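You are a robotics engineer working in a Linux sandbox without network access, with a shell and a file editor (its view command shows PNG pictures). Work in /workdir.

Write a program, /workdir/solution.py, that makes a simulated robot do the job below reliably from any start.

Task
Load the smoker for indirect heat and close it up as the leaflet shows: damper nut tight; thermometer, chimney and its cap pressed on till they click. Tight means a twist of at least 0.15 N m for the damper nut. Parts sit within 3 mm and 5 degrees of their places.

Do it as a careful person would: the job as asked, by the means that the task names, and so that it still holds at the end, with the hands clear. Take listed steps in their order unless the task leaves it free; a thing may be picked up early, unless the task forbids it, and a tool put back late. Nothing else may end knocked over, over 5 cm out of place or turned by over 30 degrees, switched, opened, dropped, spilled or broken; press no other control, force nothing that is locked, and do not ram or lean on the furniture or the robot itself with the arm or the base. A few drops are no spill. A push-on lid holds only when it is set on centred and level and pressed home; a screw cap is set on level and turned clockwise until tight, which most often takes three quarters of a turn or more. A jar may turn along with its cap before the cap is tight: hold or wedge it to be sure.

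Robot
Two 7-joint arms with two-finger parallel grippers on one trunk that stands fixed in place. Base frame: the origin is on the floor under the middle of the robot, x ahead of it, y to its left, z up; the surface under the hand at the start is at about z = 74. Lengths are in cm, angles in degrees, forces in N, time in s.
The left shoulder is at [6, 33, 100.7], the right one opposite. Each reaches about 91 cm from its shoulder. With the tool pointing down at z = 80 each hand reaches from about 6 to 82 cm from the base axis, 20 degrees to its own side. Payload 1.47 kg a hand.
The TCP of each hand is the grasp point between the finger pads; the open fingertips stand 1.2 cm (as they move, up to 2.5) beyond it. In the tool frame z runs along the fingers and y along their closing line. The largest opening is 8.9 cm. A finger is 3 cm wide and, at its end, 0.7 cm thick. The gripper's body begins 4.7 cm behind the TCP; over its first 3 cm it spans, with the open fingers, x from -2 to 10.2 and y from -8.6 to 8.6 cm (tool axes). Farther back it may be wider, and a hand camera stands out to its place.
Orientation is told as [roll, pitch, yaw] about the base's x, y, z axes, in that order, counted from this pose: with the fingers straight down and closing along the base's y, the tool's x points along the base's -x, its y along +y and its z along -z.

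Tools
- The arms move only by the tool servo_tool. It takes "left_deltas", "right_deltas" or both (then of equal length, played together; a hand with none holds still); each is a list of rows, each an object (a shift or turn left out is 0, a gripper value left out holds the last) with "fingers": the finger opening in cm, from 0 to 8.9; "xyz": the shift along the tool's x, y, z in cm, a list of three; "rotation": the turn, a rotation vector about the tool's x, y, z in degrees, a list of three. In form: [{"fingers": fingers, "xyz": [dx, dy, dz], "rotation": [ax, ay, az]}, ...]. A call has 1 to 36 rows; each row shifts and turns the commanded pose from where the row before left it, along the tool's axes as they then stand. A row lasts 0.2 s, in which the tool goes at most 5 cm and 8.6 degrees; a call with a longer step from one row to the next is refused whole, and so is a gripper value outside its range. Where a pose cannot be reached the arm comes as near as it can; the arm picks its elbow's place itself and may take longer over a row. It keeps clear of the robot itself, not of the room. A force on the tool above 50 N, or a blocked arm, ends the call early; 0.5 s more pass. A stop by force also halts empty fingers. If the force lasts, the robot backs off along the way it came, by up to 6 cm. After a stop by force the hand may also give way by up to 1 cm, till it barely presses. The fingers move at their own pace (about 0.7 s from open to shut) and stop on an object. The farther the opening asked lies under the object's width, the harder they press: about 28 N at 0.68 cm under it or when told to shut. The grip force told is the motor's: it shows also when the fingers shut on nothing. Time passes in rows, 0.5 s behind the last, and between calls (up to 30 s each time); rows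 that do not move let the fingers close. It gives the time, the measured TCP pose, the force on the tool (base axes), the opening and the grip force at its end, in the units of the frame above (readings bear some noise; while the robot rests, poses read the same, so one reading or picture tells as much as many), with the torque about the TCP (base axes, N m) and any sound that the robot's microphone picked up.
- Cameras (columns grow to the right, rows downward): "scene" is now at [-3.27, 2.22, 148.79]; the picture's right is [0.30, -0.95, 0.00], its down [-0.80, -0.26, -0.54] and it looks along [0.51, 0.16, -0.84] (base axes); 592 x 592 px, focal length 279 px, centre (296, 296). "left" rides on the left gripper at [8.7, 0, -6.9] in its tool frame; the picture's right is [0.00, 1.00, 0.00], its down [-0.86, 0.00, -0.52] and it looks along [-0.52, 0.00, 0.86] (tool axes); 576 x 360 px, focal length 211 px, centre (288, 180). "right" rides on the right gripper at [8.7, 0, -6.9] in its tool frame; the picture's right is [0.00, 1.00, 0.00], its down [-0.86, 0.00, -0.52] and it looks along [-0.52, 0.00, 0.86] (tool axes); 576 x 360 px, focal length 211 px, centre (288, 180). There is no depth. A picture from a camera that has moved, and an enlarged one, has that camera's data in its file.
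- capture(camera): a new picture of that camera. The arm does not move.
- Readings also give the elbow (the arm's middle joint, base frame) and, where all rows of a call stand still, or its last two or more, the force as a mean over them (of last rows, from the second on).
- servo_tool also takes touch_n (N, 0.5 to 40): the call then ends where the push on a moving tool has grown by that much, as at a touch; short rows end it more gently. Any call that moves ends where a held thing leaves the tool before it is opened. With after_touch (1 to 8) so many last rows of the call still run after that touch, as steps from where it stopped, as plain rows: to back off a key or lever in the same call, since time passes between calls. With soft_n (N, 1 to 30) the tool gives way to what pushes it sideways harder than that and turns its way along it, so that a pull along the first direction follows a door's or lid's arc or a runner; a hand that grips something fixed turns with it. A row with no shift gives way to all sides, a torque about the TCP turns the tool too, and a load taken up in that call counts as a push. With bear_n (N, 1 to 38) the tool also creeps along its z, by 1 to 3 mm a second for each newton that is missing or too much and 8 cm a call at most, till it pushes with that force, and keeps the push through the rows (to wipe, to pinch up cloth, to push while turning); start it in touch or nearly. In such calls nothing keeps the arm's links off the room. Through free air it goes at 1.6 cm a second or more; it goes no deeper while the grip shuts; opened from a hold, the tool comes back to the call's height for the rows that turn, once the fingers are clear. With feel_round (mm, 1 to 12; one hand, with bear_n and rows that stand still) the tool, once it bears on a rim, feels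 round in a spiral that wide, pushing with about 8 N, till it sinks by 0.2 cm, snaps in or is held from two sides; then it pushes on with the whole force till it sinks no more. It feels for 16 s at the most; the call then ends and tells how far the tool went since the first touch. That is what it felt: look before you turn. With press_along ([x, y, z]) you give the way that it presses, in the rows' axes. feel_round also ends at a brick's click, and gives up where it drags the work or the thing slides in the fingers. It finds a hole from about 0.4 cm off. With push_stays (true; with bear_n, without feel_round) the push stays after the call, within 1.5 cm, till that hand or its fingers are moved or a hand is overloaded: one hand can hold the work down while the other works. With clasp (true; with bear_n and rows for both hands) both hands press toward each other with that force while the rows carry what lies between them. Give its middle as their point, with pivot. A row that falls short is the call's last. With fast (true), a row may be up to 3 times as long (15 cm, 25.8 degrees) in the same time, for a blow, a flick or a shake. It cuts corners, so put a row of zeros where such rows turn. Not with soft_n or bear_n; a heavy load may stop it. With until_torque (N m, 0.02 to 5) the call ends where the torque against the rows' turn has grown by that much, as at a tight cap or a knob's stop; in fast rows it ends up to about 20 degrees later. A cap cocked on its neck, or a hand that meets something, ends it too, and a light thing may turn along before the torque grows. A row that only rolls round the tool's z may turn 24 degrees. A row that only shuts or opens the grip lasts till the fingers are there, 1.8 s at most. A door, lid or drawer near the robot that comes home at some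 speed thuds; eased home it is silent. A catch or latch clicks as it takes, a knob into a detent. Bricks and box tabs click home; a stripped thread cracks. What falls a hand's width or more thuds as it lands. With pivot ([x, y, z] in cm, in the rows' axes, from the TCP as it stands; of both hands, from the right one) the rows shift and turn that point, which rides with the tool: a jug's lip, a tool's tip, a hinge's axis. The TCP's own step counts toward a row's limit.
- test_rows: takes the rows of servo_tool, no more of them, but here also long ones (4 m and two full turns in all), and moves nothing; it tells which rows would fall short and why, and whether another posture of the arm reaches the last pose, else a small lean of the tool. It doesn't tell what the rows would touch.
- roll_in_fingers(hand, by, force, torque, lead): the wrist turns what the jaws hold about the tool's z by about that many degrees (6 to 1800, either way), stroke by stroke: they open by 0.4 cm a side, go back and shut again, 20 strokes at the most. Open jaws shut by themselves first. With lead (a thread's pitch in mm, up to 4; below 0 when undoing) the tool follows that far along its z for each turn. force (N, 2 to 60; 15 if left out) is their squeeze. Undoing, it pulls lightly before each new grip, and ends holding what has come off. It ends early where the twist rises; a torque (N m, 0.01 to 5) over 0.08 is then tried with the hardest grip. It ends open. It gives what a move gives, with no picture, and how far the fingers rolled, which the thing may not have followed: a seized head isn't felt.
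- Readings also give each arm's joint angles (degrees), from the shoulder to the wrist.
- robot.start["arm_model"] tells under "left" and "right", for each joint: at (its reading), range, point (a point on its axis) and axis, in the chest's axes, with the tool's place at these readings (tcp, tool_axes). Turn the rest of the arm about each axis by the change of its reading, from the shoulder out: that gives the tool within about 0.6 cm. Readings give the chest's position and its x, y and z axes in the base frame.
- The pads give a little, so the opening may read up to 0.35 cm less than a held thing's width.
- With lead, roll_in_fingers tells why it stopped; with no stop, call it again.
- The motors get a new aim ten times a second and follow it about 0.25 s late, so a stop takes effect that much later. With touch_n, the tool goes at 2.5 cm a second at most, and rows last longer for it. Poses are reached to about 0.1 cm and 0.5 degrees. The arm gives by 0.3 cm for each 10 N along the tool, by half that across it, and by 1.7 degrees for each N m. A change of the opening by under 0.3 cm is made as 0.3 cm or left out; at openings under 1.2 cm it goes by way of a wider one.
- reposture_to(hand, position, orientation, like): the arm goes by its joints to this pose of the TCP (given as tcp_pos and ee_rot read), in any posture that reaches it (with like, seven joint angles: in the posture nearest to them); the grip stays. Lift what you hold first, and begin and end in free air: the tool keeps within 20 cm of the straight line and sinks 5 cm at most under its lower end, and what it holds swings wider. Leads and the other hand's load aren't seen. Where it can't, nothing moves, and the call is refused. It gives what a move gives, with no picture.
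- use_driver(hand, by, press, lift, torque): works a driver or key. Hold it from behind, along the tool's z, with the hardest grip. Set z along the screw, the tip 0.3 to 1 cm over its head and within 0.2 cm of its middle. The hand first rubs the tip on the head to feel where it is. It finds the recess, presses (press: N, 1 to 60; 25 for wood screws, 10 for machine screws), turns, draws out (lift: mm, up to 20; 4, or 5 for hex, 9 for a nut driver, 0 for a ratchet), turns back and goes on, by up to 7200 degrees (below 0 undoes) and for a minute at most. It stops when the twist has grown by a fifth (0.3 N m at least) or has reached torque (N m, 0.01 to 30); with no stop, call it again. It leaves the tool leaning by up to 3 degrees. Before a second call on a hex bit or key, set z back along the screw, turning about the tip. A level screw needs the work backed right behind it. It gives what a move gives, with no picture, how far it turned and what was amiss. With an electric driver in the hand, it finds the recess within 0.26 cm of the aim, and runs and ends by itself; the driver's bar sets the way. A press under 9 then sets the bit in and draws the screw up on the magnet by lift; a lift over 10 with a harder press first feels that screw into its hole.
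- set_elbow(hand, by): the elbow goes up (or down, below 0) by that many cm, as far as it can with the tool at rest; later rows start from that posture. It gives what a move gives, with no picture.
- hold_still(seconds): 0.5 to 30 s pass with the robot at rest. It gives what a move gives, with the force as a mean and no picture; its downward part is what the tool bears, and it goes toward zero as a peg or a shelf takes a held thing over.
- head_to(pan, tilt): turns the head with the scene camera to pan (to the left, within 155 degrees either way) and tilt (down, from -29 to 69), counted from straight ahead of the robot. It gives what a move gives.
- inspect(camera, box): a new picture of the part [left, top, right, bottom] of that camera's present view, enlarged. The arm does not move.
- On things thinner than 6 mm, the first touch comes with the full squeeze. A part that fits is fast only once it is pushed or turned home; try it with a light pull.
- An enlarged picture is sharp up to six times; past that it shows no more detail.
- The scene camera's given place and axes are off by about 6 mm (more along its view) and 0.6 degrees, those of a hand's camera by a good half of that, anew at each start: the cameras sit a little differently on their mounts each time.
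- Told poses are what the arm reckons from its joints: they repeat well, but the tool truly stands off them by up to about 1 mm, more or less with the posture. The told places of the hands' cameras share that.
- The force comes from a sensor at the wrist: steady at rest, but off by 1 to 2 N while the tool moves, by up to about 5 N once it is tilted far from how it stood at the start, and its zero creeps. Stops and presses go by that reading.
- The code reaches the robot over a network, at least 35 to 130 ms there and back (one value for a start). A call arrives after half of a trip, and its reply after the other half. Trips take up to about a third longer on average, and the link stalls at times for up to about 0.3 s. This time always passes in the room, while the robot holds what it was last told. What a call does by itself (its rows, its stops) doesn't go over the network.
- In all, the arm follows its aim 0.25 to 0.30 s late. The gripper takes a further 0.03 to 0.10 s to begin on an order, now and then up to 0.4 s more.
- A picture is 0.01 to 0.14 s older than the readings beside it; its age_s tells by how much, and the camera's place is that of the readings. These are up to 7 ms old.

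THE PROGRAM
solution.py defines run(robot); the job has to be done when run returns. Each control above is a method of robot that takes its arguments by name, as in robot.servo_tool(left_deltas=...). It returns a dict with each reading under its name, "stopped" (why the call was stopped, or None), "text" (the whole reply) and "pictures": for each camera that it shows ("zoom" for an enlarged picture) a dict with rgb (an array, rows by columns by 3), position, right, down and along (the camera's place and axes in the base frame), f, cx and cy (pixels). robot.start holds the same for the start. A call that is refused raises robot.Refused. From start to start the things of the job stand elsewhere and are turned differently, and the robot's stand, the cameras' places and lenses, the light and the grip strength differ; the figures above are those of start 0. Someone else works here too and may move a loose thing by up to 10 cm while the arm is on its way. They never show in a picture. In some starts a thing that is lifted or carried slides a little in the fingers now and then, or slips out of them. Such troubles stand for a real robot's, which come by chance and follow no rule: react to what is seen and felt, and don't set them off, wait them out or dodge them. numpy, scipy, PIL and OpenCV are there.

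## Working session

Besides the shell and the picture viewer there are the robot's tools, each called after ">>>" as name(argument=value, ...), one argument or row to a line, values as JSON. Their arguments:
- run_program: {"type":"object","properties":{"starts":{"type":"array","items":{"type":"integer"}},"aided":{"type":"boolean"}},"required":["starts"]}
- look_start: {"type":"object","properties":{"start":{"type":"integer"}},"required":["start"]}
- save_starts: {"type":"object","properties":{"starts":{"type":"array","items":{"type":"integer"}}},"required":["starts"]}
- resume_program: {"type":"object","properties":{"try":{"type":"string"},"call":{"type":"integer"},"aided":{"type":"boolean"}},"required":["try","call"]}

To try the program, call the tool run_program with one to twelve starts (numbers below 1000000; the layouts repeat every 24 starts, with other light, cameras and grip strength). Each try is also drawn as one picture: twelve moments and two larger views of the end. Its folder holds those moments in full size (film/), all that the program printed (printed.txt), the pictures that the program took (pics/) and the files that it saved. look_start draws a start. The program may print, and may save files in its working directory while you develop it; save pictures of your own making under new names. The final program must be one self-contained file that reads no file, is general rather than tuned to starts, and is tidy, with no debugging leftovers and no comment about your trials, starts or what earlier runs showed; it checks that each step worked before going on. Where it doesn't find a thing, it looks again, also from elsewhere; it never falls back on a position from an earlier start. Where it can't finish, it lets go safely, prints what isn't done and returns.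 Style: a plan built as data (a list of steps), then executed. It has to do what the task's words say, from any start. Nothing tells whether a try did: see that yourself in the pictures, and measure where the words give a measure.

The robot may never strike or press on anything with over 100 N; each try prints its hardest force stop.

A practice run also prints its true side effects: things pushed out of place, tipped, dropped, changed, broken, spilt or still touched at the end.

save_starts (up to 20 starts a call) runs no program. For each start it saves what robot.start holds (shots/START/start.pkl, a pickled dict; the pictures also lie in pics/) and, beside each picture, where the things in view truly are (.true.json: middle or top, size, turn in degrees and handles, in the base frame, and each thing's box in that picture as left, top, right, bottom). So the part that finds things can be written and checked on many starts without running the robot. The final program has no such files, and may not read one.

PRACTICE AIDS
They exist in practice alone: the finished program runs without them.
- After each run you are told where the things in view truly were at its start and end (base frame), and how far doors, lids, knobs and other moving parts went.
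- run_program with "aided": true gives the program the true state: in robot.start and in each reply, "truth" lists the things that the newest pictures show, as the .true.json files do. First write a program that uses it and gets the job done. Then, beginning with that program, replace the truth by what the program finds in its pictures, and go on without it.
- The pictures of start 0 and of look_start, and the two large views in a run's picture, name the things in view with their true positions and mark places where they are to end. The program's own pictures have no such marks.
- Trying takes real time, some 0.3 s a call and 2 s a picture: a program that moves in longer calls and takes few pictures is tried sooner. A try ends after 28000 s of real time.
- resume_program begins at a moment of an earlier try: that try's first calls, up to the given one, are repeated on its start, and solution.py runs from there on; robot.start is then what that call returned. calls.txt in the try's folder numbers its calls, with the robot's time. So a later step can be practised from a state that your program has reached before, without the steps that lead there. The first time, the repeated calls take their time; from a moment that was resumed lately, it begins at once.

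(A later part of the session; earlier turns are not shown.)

```bash
cd /workdir && wc -l src/*
```

```text
   27 src/00_head.py
  201 src/10_geometry.py
  240 src/20_models.py
  485 src/30_vision.py
  165 src/40_arm.py
  189 src/50_planning.py
  203 src/60_scene.py
  335 src/70_job.py
 1845 total
```

```bash
cd /workdir && cat src/00_head* src/10_geometry* src/20_models*
```

```text
"""Load the smoker for indirect heat and close it up as its leaflet shows.

The hand cameras survey the bench, and models of the parts are fitted to the edges in their
pictures. PLAN, at the end of this file, lists the steps. Each step looks at its part again, picks
a grip that suits both ends of the way, sets the part in under force control and checks the result.
Lengths are in cm, angles in degrees and forces in N; a pose is a 4 x 4 matrix.
"""
from contextlib import contextmanager, suppress
from dataclasses import dataclass
from functools import cached_property, lru_cache
from itertools import product
from typing import Callable, NamedTuple

import cv2
import numpy as np
from scipy.linalg import block_diag
from scipy.ndimage import gaussian_filter1d, maximum_filter1d
from scipy.spatial import ConvexHull
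from scipy.spatial.transform import Rotation

TABLE = 74.0
HANDS = {"left": 1, "right": -1}
BOTH = (1, -1)


class Setback(Exception):
    """An attempt went wrong in a way that a fresh look and another attempt may mend."""
# ---------------------------------------------------------------------------------------- geometry

def frame(x=0.0, y=0.0, z=0.0, yaw=0.0):
    c, s = np.cos(np.radians(yaw)), np.sin(np.radians(yaw))
    return np.array([[c, -s, 0, x], [s, c, 0, y], [0, 0, 1, z], [0, 0, 0, 1.0]])


def turn(x=0.0, y=0.0, z=0.0):
    """The pose turned by a rotation vector."""
    pose = np.eye(4)
    pose[:3, :3] = cv2.Rodrigues(np.radians([x, y, z]))[0]
    return pose


def twist(motion):
    """The pose of a shift and a rotation vector; the inverse of motion_of."""
    return frame(*motion[:3]) @ turn(*motion[3:])


def motion_of(pose):
    return np.r_[pose[:3, 3], Rotation.from_matrix(pose[:3, :3]).as_rotvec(degrees=True)]


def inverse(pose):
    return np.linalg.inv(pose)


def apply(pose, points):
    return np.asarray(points) @ pose[:3, :3].T + pose[:3, 3]


def raised(pose, by):
    return frame(z=by) @ pose


def length(vectors):
    return np.linalg.norm(vectors, axis=-1)


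def unit(vectors):
    return vectors / (length(vectors)[..., None] + 1e-12)


def angle_between(a, b):
    return np.degrees(np.arccos(np.clip(np.sum(unit(a) * unit(b), axis=-1), -1, 1)))


def yaw_of(pose):
    return np.degrees(np.arctan2(pose[..., 1, 0] - pose[..., 0, 1], pose[..., 0, 0] + pose[..., 1, 1]))


def tilt_of(pose):
    return np.degrees(np.arccos(np.clip(pose[..., 2, 2], -1, 1)))


def gap(a, b):
    """The distance and the angle between two poses."""
    motion = motion_of(inverse(a) @ b)
    return length(motion[:3]), length(motion[3:])


def between(a, b, share):
    motion = motion_of(inverse(a) @ b)
    return a @ twist(share * motion)


def spread_out(poses, points):
    """The points as they stand at each of the poses, as arrays of x, y and z."""
    return np.moveaxis(poses[:, :3, :3].astype(np.float32) @ points.T.astype(np.float32)
                       + poses[:, :3, 3:].astype(np.float32), 1, 0)


def block(x0, x1, y0, y1, z0, z1):
    return np.array(list(product((x0, x1), (y0, y1), (z0, z1))), float)


def circle(radius, z, x=0.0, y=0.0, sides=32):
    a = np.arange(sides) * 2 * np.pi / sides
    return np.c_[x + radius * np.cos(a), y + radius * np.sin(a), np.full(sides, z)]


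def cylinder(radius, z0, z1, x=0.0, y=0.0, sides=32):
    return np.vstack([circle(radius, z, x, y, sides) for z in (z0, z1)])


def oblong(half_x, half_y, z, radius=0.0):
    """A level rectangle with rounded corners, as a closed line."""
    arc = np.linspace(0, 90, 7) if radius else np.array([45.0])
    a = np.radians(np.concatenate([arc + 90 * k for k in range(4)]))
    sx, sy = np.repeat([1, -1, -1, 1], len(arc)), np.repeat([1, 1, -1, -1], len(arc))
    return np.c_[sx * (half_x - radius) + radius * np.cos(a),
                 sy * (half_y - radius) + radius * np.sin(a), np.full(len(a), z)]


def rod(start, end, radius):
    axis = unit(np.subtract(end, start, dtype=float))
    across = unit(np.cross(axis, (0, 0, 1) if abs(axis[2]) < 0.9 else (1, 0, 0)))
    ring = circle(radius, 0, sides=12) @ np.array([across, np.cross(axis, across), axis])
    return np.vstack([ring + start, ring + end])


def walls(section):
    """Four mitred walls round a rectangle, from the (half x, half y, z) corners of their section."""
    return [np.array([[x * (s if end else t), y * (t if end else s), z] for x, y, z in section for t in BOTH])
            for s in BOTH for end in (True, False)]


def lump(half_x, half_y, half_z, round_up, round_about):
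    """A superellipsoid that stands on z = 0."""
    def power(t, e):
        return np.sign(t) * np.abs(t) ** e
    u, v = np.meshgrid(np.radians(np.arange(0, 360, 15)), np.radians(np.arange(-80, 81, 20)))
    girth = power(np.cos(v), round_up)
    return np.stack([half_x * girth * power(np.cos(u), round_about), half_y * girth * power(np.sin(u), round_about),
                     half_z * (1 + power(np.sin(v), round_up))], axis=-1).reshape(-1, 3)


def skin(solid, spacing):
    """Points all over the surface of a convex solid."""
    points = []
    for a, b, c in solid[ConvexHull(solid).simplices]:
        n = int(max(length(b - a), length(c - a), length(c - b)) / spacing * 1.5) + 1
        i, j = np.triu_indices(n + 1)
        points.append(a + np.outer(i / n, b - a) + np.outer((j - i) / n, c - a))
    points = np.vstack([solid] + points)
    return points[np.unique(np.round(points / spacing), axis=0, return_index=True)[1]]


class Shape:
    """Convex solids, with closed lines (marks) on their level faces where holes and dials show."""

    CREASE = np.cos(np.radians(38))

    def __init__(self, solids, marks=(), spacing=0.3):
        self.solids = solids
        self.corners = np.vstack(solids)
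        self.middle = (self.corners.min(0) + self.corners.max(0)) / 2
        self.radius = length(self.corners - self.middle).max()
        self.balls = np.array([[*s.mean(0), length(s - s.mean(0)).max()] for s in solids])
        self.planes, edges = [], []
        for solid in solids:
            hull = ConvexHull(solid)
            faces = hull.equations
            self.planes.append(faces[np.unique(faces.round(4), axis=0, return_index=True)[1]])
            for i, corner in product(range(len(faces)), range(3)):
                j = hull.neighbors[i, corner]
                if j > i and faces[i, :3] @ faces[j, :3] < 0.99995:
                    edges.append((*solid[np.delete(hull.simplices[i], corner)], faces[i, :3], faces[j, :3]))
        for mark in marks:
            facing = (0, 0, 1.0 if mark[0, 2] > 0 else -1.0)
            edges += [(a, b, facing, facing) for a, b in zip(mark, np.roll(mark, 1, axis=0))]
        a, b, face_a, face_b = np.array(edges).transpose(1, 0, 2)
        counts = np.maximum(np.round(length(b - a) / spacing), 1).astype(int)
        edge = np.repeat(np.arange(len(a)), counts)
        share = np.concatenate([(np.arange(n) + 0.5) / n for n in counts])[:, None]
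        self.points = a[edge] * (1 - share) + b[edge] * share
        self.along, self.span = unit(b - a)[edge], (length(b - a) / counts)[edge]
        self.face_a, self.face_b = face_a[edge], face_b[edge]
        bend = np.sum(self.face_a * self.face_b, axis=1)
        self.sharp = (bend < self.CREASE) | (bend == 1)

    def hides(self, points, eye):
        """Which of the points this shape hides from the eye."""
        hidden = np.zeros(len(points), bool)
        rays, to_balls = eye - points, self.balls[None, :, :3] - points[:, None]
        share = np.clip(np.einsum("psk,pk->ps", to_balls, rays) / np.sum(rays ** 2, axis=1)[:, None], 0, 1)
        near = length(to_balls - share[..., None] * rays[:, None]) < self.balls[:, 3]
        for planes, close in zip(self.planes, near.T):
            index = np.flatnonzero(close & ~hidden)
            if len(index):
                a = points[index] @ planes[:, :3].T + planes[:, 3] + 0.02
                b = planes[:, :3] @ eye + planes[:, 3] + 0.02
                crossing = a / (a - b + 1e-12)
                enter = np.where(a > 0, np.where(b >= 0, 9, crossing), 0).max(1)
                leave = np.where((a <= 0) & (b > 0), crossing, 1).min(1)
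                hidden[index] = enter < leave
        return hidden

    def outline(self, eye):
        """The edge points that show from the eye, their directions and the length each stands for."""
        rays = eye - self.points
        front_a, front_b = np.sum(rays * self.face_a, axis=1) > 0, np.sum(rays * self.face_b, axis=1) > 0
        index = np.flatnonzero((front_a != front_b) | (self.sharp & front_a & front_b))
        index = index[~self.hides(self.points[index], eye)]
        grazing = unit(np.cross(self.face_a[index] + self.face_b[index], rays[index]))
        along = np.where(self.sharp[index, None], self.along[index], grazing)
        seen_length = np.abs(np.sum(self.along[index] * np.cross(unit(np.cross(rays[index], along)),
                                                                  unit(rays[index])), axis=1))
        return self.points[index], along, self.span[index] * seen_length

    @cached_property
    def hull(self):
        return self.corners[ConvexHull(self.corners).vertices]

    @cached_property
    def hull_planes(self):
        return ConvexHull(self.hull).equations

    @cached_property
    def surface(self):
        return np.vstack([skin(solid, max(0.4, self.radius / 12)) for solid in self.solids])
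# ------------------------------------------------------------------------------------------ models

DOWN = np.diag([-1.0, 1, -1, 1])     # the tool with its fingers down, closing along y


class Hold(NamedTuple):
    """A family of grips on a part: the pads close on one of the points, along its y unless spun."""
    points: tuple                 # best first
    width: float
    squeeze: float                # the opening asked lies this far under the width
    depths: tuple                 # how far the fingertips pass the point, best first
    pitches: tuple = (0,)         # turns of the tool about the closing line
    rolls: tuple = (0,)           # turns of the tool about its x
    spins: tuple = (0,)           # turns of the grip about the part's z
    slant: float = 0.0            # how the faces that are gripped lean about the tool's x
    sides: tuple = (0,)           # how far beside the middle of the pads the point lies
    squares: bool = True          # whether the pads undo a roll by turning the part to face them


@dataclass(eq=False)
class Kind:
    name: str
    shape: Shape
    tone: tuple = (0, 0, 0)       # log brightness, log red/green and log blue/green against the bench
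    fold: int = 1                 # how often it looks the same in one turn about z; 0 if it is round
    flips: tuple = (np.eye(4),)   # other turns that leave it the same
    rests: tuple = (np.eye(4),)   # how it may lie on a level surface, upright first
    mistakes: tuple = (np.eye(4),)    # poses that a first search may take for its own
    details: Shape = None         # the features that tell those apart
    hollow: Shape = None          # what stands in the gripper's way, where that is less than the shape
    holds: tuple = ()
    may_drop: float = 0.0         # how far over its place it may be let go if the fingers find no room

    @cached_property
    def symmetries(self):
        turns = self.fold or 24
        return np.array([flip @ frame(yaw=360 * k / turns) for flip in self.flips for k in range(turns)])

    @property
    def small(self):
        return self.shape.radius < 4


def lying(shape, tilt):
    """The pose of a shape that is tilted and rests on z = 0, with its middle over the origin."""
    pose = turn(y=tilt) @ frame(*-shape.middle)
    return raised(pose, -apply(pose, shape.corners)[:, 2].min())


def upside_down(height, about="y"):
    return frame(z=height) @ turn(**{about: 180})


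def vent_holes(x, z):
    return [circle(0.52, z, x + dx, dy, 16) for dx, dy in ((1.6, 0), (-1.6, 0), (0, 1.6), (0, -1.6))]


def firebox_shape():
    lip = walls([(13.5 + out, 9 + out, z)
                 for out, z in ((0.55, 11.3), (0.55, 12.28), (0.35, 12.28), (0.13, 11.75), (0.13, 11.3))])
    body = walls([(13.5 - t, 9 - t, z) for t in (0, 0.3) for z in (2.6, 11.47)])
    rails = [block(-11, 11, 8.1 * s, 8.7 * s, 9.4, 9.77) for s in BOTH]
    guide = (0.2, 2.9), (0.62, 2.9), (0.62, 9.3), (0.42, 9.3), (0.2, 8.6)
    guides = [np.array([[x * t, y * s, z] for y in (7.4, 8.7) for x, z in guide]) for s in BOTH for t in BOTH]
    floor, ring = block(-13.2, 13.2, -8.7, 8.7, 2.6, 2.9), cylinder(2.4, 6, 6.6, 16.33)
    return Shape(lip + body + rails + guides + [floor, ring], [circle(2.1, 6.6, 16.33)], spacing=0.4)


def lid_shape():
    body = np.vstack([oblong(13.5, 9, 0), oblong(13.5, 9, 1.2), oblong(12.37, 7.85, 6.17)])
    stud, socket = cylinder(0.25, 6.17, 8.3, -7.5, 0, 16), cylinder(0.86, 6.17, 8.17, 6.6, -4.2)
    collar, handle = cylinder(1.55, 6.17, 7.55, 8.8, 4), block(-0.87, 0.87, -4.92, 4.92, 8.8, 10.3)
    marks = vent_holes(-7.5, 6.17) + [circle(0.25, 8.17, 6.6, -4.2, 12), circle(1.3, 7.55, 8.8, 4)]
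    return Shape([body, stud, socket, collar, handle], marks)


def basket_shape():
    rim = walls([(5.4 - t, 7.75 - t, z) for t in (0, 0.3) for z in (0, 2.12)])
    dividers = [block(-5.1, 5.1, y - 0.12, y + 0.12, 0, 1.5) for y in (2.48, -2.48)]
    floor, tab = block(-5.3, 5.3, -7.6, 7.6, 0, 0.4), block(-0.12, 0.12, -1.6, 1.6, 1, 5.92)
    return Shape(rim + dividers + [block(-0.12, 0.12, -7.45, 7.45, 0, 1.5), floor, tab])


def grate_shape():
    bars = [rod((1.42 * k, -8.3, 0.29), (1.42 * k, 8.3, 0.29), 0.12) for k in range(-9, 10)]
    sides = [rod((-13, 8.36 * s, 0.28), (13, 8.36 * s, 0.28), 0.16) for s in BOTH]
    posts = [rod((0, 3.03 * s, 0.3), (0, 3.03 * s, 3), 0.2) for s in BOTH]
    return Shape(bars + sides + posts + [rod((0, -2.4, 3.52), (0, 2.4, 3.52), 0.2)], spacing=0.8)


def cap_shape():
    hat = np.vstack([cylinder(2.4, 1.95, 2.76), circle(0.48, 3.6)])
    return Shape([cylinder(1.55, 0, 0.96), cylinder(1.96, 0.96, 1.17), cylinder(1.24, 1.17, 1.95), hat])


def steps(first, last, step):
    return tuple(sorted(np.arange(first, last + step / 2, step), key=abs))


PIPE_LENGTH = 5.3
SHAPES = {
    "board": Shape([block(-12.2, 12.2, -2.75, 2.75, 0, 0.8), cylinder(0.9, 0.8, 3, 3),
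                    *(cylinder(0.24, 0.8, 1.8, x, sides=12) for x in (-2.9, -9.25))]),
    "briquette": Shape([lump(2.12, 2.12, 1.4, 0.69, 0.47)]),
    "meat": Shape([lump(2.85, 6, 2, 0.58, 0.63)]),
    "baffle": Shape([block(-0.14, 0.14, -8, 8, 0, 6.34), block(-1.3, 1.3, -5, 5, 0, 0.3)]),
    "pan": Shape([np.vstack([oblong(5.36, 7.68, 4.17, 1.25), oblong(4.87, 7.25, 0, 1)])]),
    "grate": grate_shape(),
    "cup": Shape([cylinder(1.96, 0, 4.5), cylinder(2.35, 2.24, 2.66)], [circle(1.8, 4.5)]),
    "damper": Shape([cylinder(2.64, 0, 0.8, sides=12)], vent_holes(0, 0.8) + [circle(0.37, 0.8, sides=12)]),
    "nut": Shape([cylinder(0.75, 0, 0.55), cylinder(1.3, 0.55, 1.6)], [circle(0.3, 1.6, sides=12)]),
    "thermometer": Shape([cylinder(0.22, 0, 2.05, sides=12), cylinder(1.95, 2.05, 2.9), cylinder(2.15, 2.9, 3.1)],
                         [circle(1.89, 3.1)]),
    "pipe": Shape([cylinder(1.95, 0, PIPE_LENGTH)], [circle(1.65, 0), circle(1.65, PIPE_LENGTH)]),
    "cap": cap_shape(),
}
HALF_TURN = (frame(), frame(yaw=180))
LEANS, ANY_PITCH, ANY_SIDE = steps(-30, 30, 10), steps(-165, 180, 15), (0, 0.9, -0.9)

# The bench, with its origin in the middle of its top: the shelf and leaflet over it, and what stands round it.
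OVERHANG = [block(21.9, 32.8, -22.4, 22.4, 15.5, 16.9),
            np.vstack([block(22.7, 32.8, -21, 21, 17, 17), block(32, 32.8, -21, 21, 47, 47)])]
BENCH_EDGES = walls([(32.8 + t, 49 + t, 0) for t in (-0.3, 0.6)])
SURROUNDINGS = Kind("surroundings", Shape([
    block(32.8, 60, -120, 120, 0, 90), block(-18, 12, 55.5, 80, 0, 6.5), block(13, 33, 66, 120, 0, 32),
    block(-33, 13, 77, 120, 0, 16), block(10, 24, -120, -55, 0, 20)], spacing=50))
PILLARS = Kind("pillars of the arms", Shape([cylinder(8, 0, 110, 6, 33 * s, 12) for s in BOTH], spacing=50))

BENCH = Kind("bench", Shape([block(-32.8, 32.8, -49, 49, -3, 0), *OVERHANG], spacing=1.0))
BOARD = Kind("fittings board", SHAPES["board"], (0, 0.25, -0.3), mistakes=HALF_TURN,
             details=Shape([cylinder(0.9, 0.8, 3, 3)]))
FIREBOX = Kind("firebox", firebox_shape(), (-1.2, 0, 0.05), mistakes=HALF_TURN,
               details=Shape([cylinder(2.4, 6, 6.6, 16.33)], [circle(2.1, 6.6, 16.33)]))
BASKET = Kind("charcoal basket", basket_shape(), (0.2, 0, 0.06), fold=2,
              holds=[Hold([(0, 0, 5)], 0.27, 1, (1.5, 1, 0.6), LEANS, spins=(90,))])
BRIQUETTE = Kind("briquette", SHAPES["briquette"], (-1.0, 0, 0.06), fold=4, may_drop=2.6,
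                 holds=[Hold([(0, 0, 1.4)], 4.28, 0.45, (0.4, 0.1, -0.2), LEANS, steps(-18, 18, 6), squares=False)])
STICK = Kind("hickory stick", Shape([block(-1.18, 1.18, -4.48, 4.48, 0, 2.35)]), (-0.05, 0.21, -0.29), fold=2, may_drop=1.6,
             holds=[Hold([(0, y, 1.2) for y in (0, 1.8, -1.8, 3.6, -3.6)], 2.4, 1, (0.7, 0.3, -0.1), LEANS, steps(-24, 24, 8), (90,))])
PAN = Kind("drip pan", SHAPES["pan"], (0.4, 0, 0.08), fold=2,
           hollow=Shape(walls([(5.3 - t, 7.65 - t, z) for t in (0, 0.2) for z in (0, 4.2)])),
           holds=[Hold([(5.22 * s, 0, 3.2)], 0.27, 1, (1.3, 0.8, 0.4), LEANS, spins=(90,), slant=-5 * s) for s in BOTH])
BAFFLE = Kind("heat baffle", SHAPES["baffle"], (-0.1, 0, 0.04), fold=2,
              holds=[Hold([(0, y, 5.4) for y in steps(-4, 4, 2)], 0.27, 1, (1.5, 1, 0.5), LEANS, steps(-12, 12, 6), (90,))])
GRATE = Kind("cooking grate", SHAPES["grate"], (-0.1, 0, 0.02), fold=2,
             mistakes=[frame(1.42 * k) for k in range(-2, 3)], details=Shape(SHAPES["grate"].solids[-3:]),
             holds=[Hold([(0, 0, 3.57)], 0.5, 1, (1.4, 1), LEANS, spins=(90,))])
MEAT = Kind("brisket", SHAPES["meat"], (-0.63, 0.55, -0.03), fold=2, may_drop=0.3,
            holds=[Hold([(0, y, 2) for y in steps(-1, 1, 1)], 5.72, 0.3, (1.4, 1, 0.6), LEANS, steps(-18, 18, 6), (90,),
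                        squares=False)])
LID = Kind("lid", lid_shape(), (-0.75, 0.62, 0.03), mistakes=HALF_TURN,
           holds=[Hold([(0, 0, 9.6)], 1.8, 2, (1.5, 1), LEANS, spins=(90, 270))])
CUP = Kind("grease cup", SHAPES["cup"], (-0.6, 0, 0.03), fold=0, may_drop=1.7,
           holds=[Hold([(0, 0, 3.9)], 3.92, 0.45, (1, 0.7, 0.4, 0), ANY_PITCH)])
DAMPER = Kind("vent damper", SHAPES["damper"], (-0.2, 0, 0.04), fold=4,
              holds=[Hold([(0, 0, 0.4)], 5.1, 0.6, (0.25, 0.05, -0.15), steps(-40, 40, 10), spins=(15, 45, 75), sides=ANY_SIDE)])
NUT = Kind("damper nut", SHAPES["nut"], (-0.45, 0.2, -0.75), fold=0, rests=(frame(), lying(SHAPES["nut"], 50)),
           holds=[Hold([(0, 0, 1.1)], 2.58, 0.6, (0.65, 0.3, 0), ANY_PITCH, sides=ANY_SIDE)])
THERMOMETER = Kind("thermometer", SHAPES["thermometer"], (0.15, 0, 0.03), fold=0,
                   rests=(frame(), lying(SHAPES["thermometer"], 49)),
                   holds=[Hold([(0, 0, 2.7)], 4.3, 1, (0.9, 0.6, 0.3), ANY_PITCH)])
PIPE = Kind("chimney pipe", SHAPES["pipe"], (-0.25, 0, 0.05), fold=0, flips=(frame(), upside_down(PIPE_LENGTH)),
            rests=(frame(), lying(SHAPES["pipe"], 90)),
            holds=[Hold([(0, 0, 3.6), (0, 0, 2.7)], 3.9, 1, (1.2, 0.6, 0.2), ANY_PITCH)])
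CAP = Kind("chimney cap", SHAPES["cap"], (-0.86, 0, 0.03), fold=0, rests=(frame(), lying(SHAPES["cap"], 66)),
           holds=[Hold([(0, 0, 2.35)], 4.75, 1, (1, 0.7, 0.4), ANY_PITCH)])


@dataclass(eq=False)
class Thing:
    kind: Kind
    pose: np.ndarray
    support: float = 0.0          # how well its edges showed when it was last fitted
    base: "Thing" = None          # what it has been put in or on
    found: bool = True
    views: tuple = ()             # the best views of it since it last moved
    trace: tuple = None           # its edges as the camera of the hand that holds it has seen them

    @property
    def middle(self):
        return apply(self.pose, self.kind.shape.middle)

    @property
    def stack(self):
        """What it rests on, from the bottom up, and itself."""
        return [*(self.base.stack if self.base else []), self]


def nearest_turn(kind, pose, like):
    """Of the poses in which a part looks the same as in the given one, the nearest to another."""
    if kind.fold:
        turns = pose @ kind.symmetries
    else:
        turns = np.array([pose @ flip @ frame(yaw=yaw_of(inverse(pose @ flip) @ like)) for flip in kind.flips])
    return turns[np.argmax(np.einsum("nij,ij->n", turns[:, :3, :3], like[:3, :3]))]


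# The gripper, in the tool frame.

def fingertip(opening):
    """How far the fingertips stand beyond the TCP."""
    return np.sqrt(5.5 ** 2 - (opening / 2 - 0.86) ** 2) - 2.96


def finger_solids(opening):
    tip, half = fingertip(opening), opening / 2
    swing = np.arcsin((half - 0.9) / 5.5) + np.radians(23)
    knuckle = np.array([3.5 + 5.1 * np.sin(swing), -9.1 + 5.1 * np.cos(swing)])
    disc = circle(0.62, 0, sides=8)[:, :2]
    pad = [(half + y, tip - z) for y, z in ((0, 0), (0.7, 0), (1.4, 1.2), (1.4, 3.9), (0, 4.3))]
    links = [*pad[3:], (half + 2.5, tip - 5), *(disc + (half + 2.6, tip - 6.1)), *(disc + knuckle), (3.5, -9.1)]
    return [np.array([[x * width, y * side, z] for y, z in section for x in BOTH])
            for section, width in ((pad, 1.5), (links, 1.3)) for side in BOTH]


def finger_edges(opening):
    """Points on the outline of the fingers as the hand camera sees it, and the directions there."""
    tip, half = fingertip(opening), opening / 2
    lines = np.array([((-1, half, tip - 0.2), (1, half, tip - 0.2)), ((-1.37, half, tip - 0.4), (-1.37, half, tip - 3.6)),
                      ((1.36, half + 0.25, tip), (1.36, half + 0.5, tip)),
                      ((1.5, half + 0.78, tip - 0.3), (1.5, half + 0.78, tip - 1.1))])
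    start, end = np.concatenate([lines, lines * (1, -1, 1)]).transpose(1, 0, 2)
    return np.linspace(start, end, 8).reshape(-1, 3), np.tile(unit(end - start), (8, 1))


@lru_cache
def finger_points(opening):
    """Points on the fingers, and coarser ones on the rest of the hand."""
    solids = finger_solids(opening)
    return (np.vstack([skin(solid, 0.3) for solid in solids[:2]]),
            np.vstack([skin(solid, 1.0) for solid in solids[2:]] + [HAND_POINTS]))


PALM = np.vstack([block(-2.4, 2.4, -4.2, 4.2, -4.4, -4.4), block(-3.7, 3.7, -5.2, 5.2, -7, -7)])
HAND_SOLIDS = [PALM, block(-3.7, 3.7, -5.2, 5.2, -15.4, -7), block(-5.7, -3.3, -1.8, 1.8, -11.7, -8),
               np.vstack([block(7.4, 10.9, -1.5, 1.5, -9.8, -7.4), block(8.8, 9.9, -1.5, 1.5, -6.4, -6.4),
                          block(3, 3, -1.5, 1.5, -14, -9)]),
               cylinder(4.7, -30, -15.4, sides=16)]
HAND_POINTS = np.vstack([skin(solid, spacing) for solid, spacing in zip(HAND_SOLIDS, (1, 2, 1.2, 1, 3.5))])
CAMERA_MOUNT = np.array([[0, -0.8557, -0.5174, 8.67], [1, 0, 0, 0], [0, -0.5174, 0.8557, -6.9], [0, 0, 0, 1]])
```

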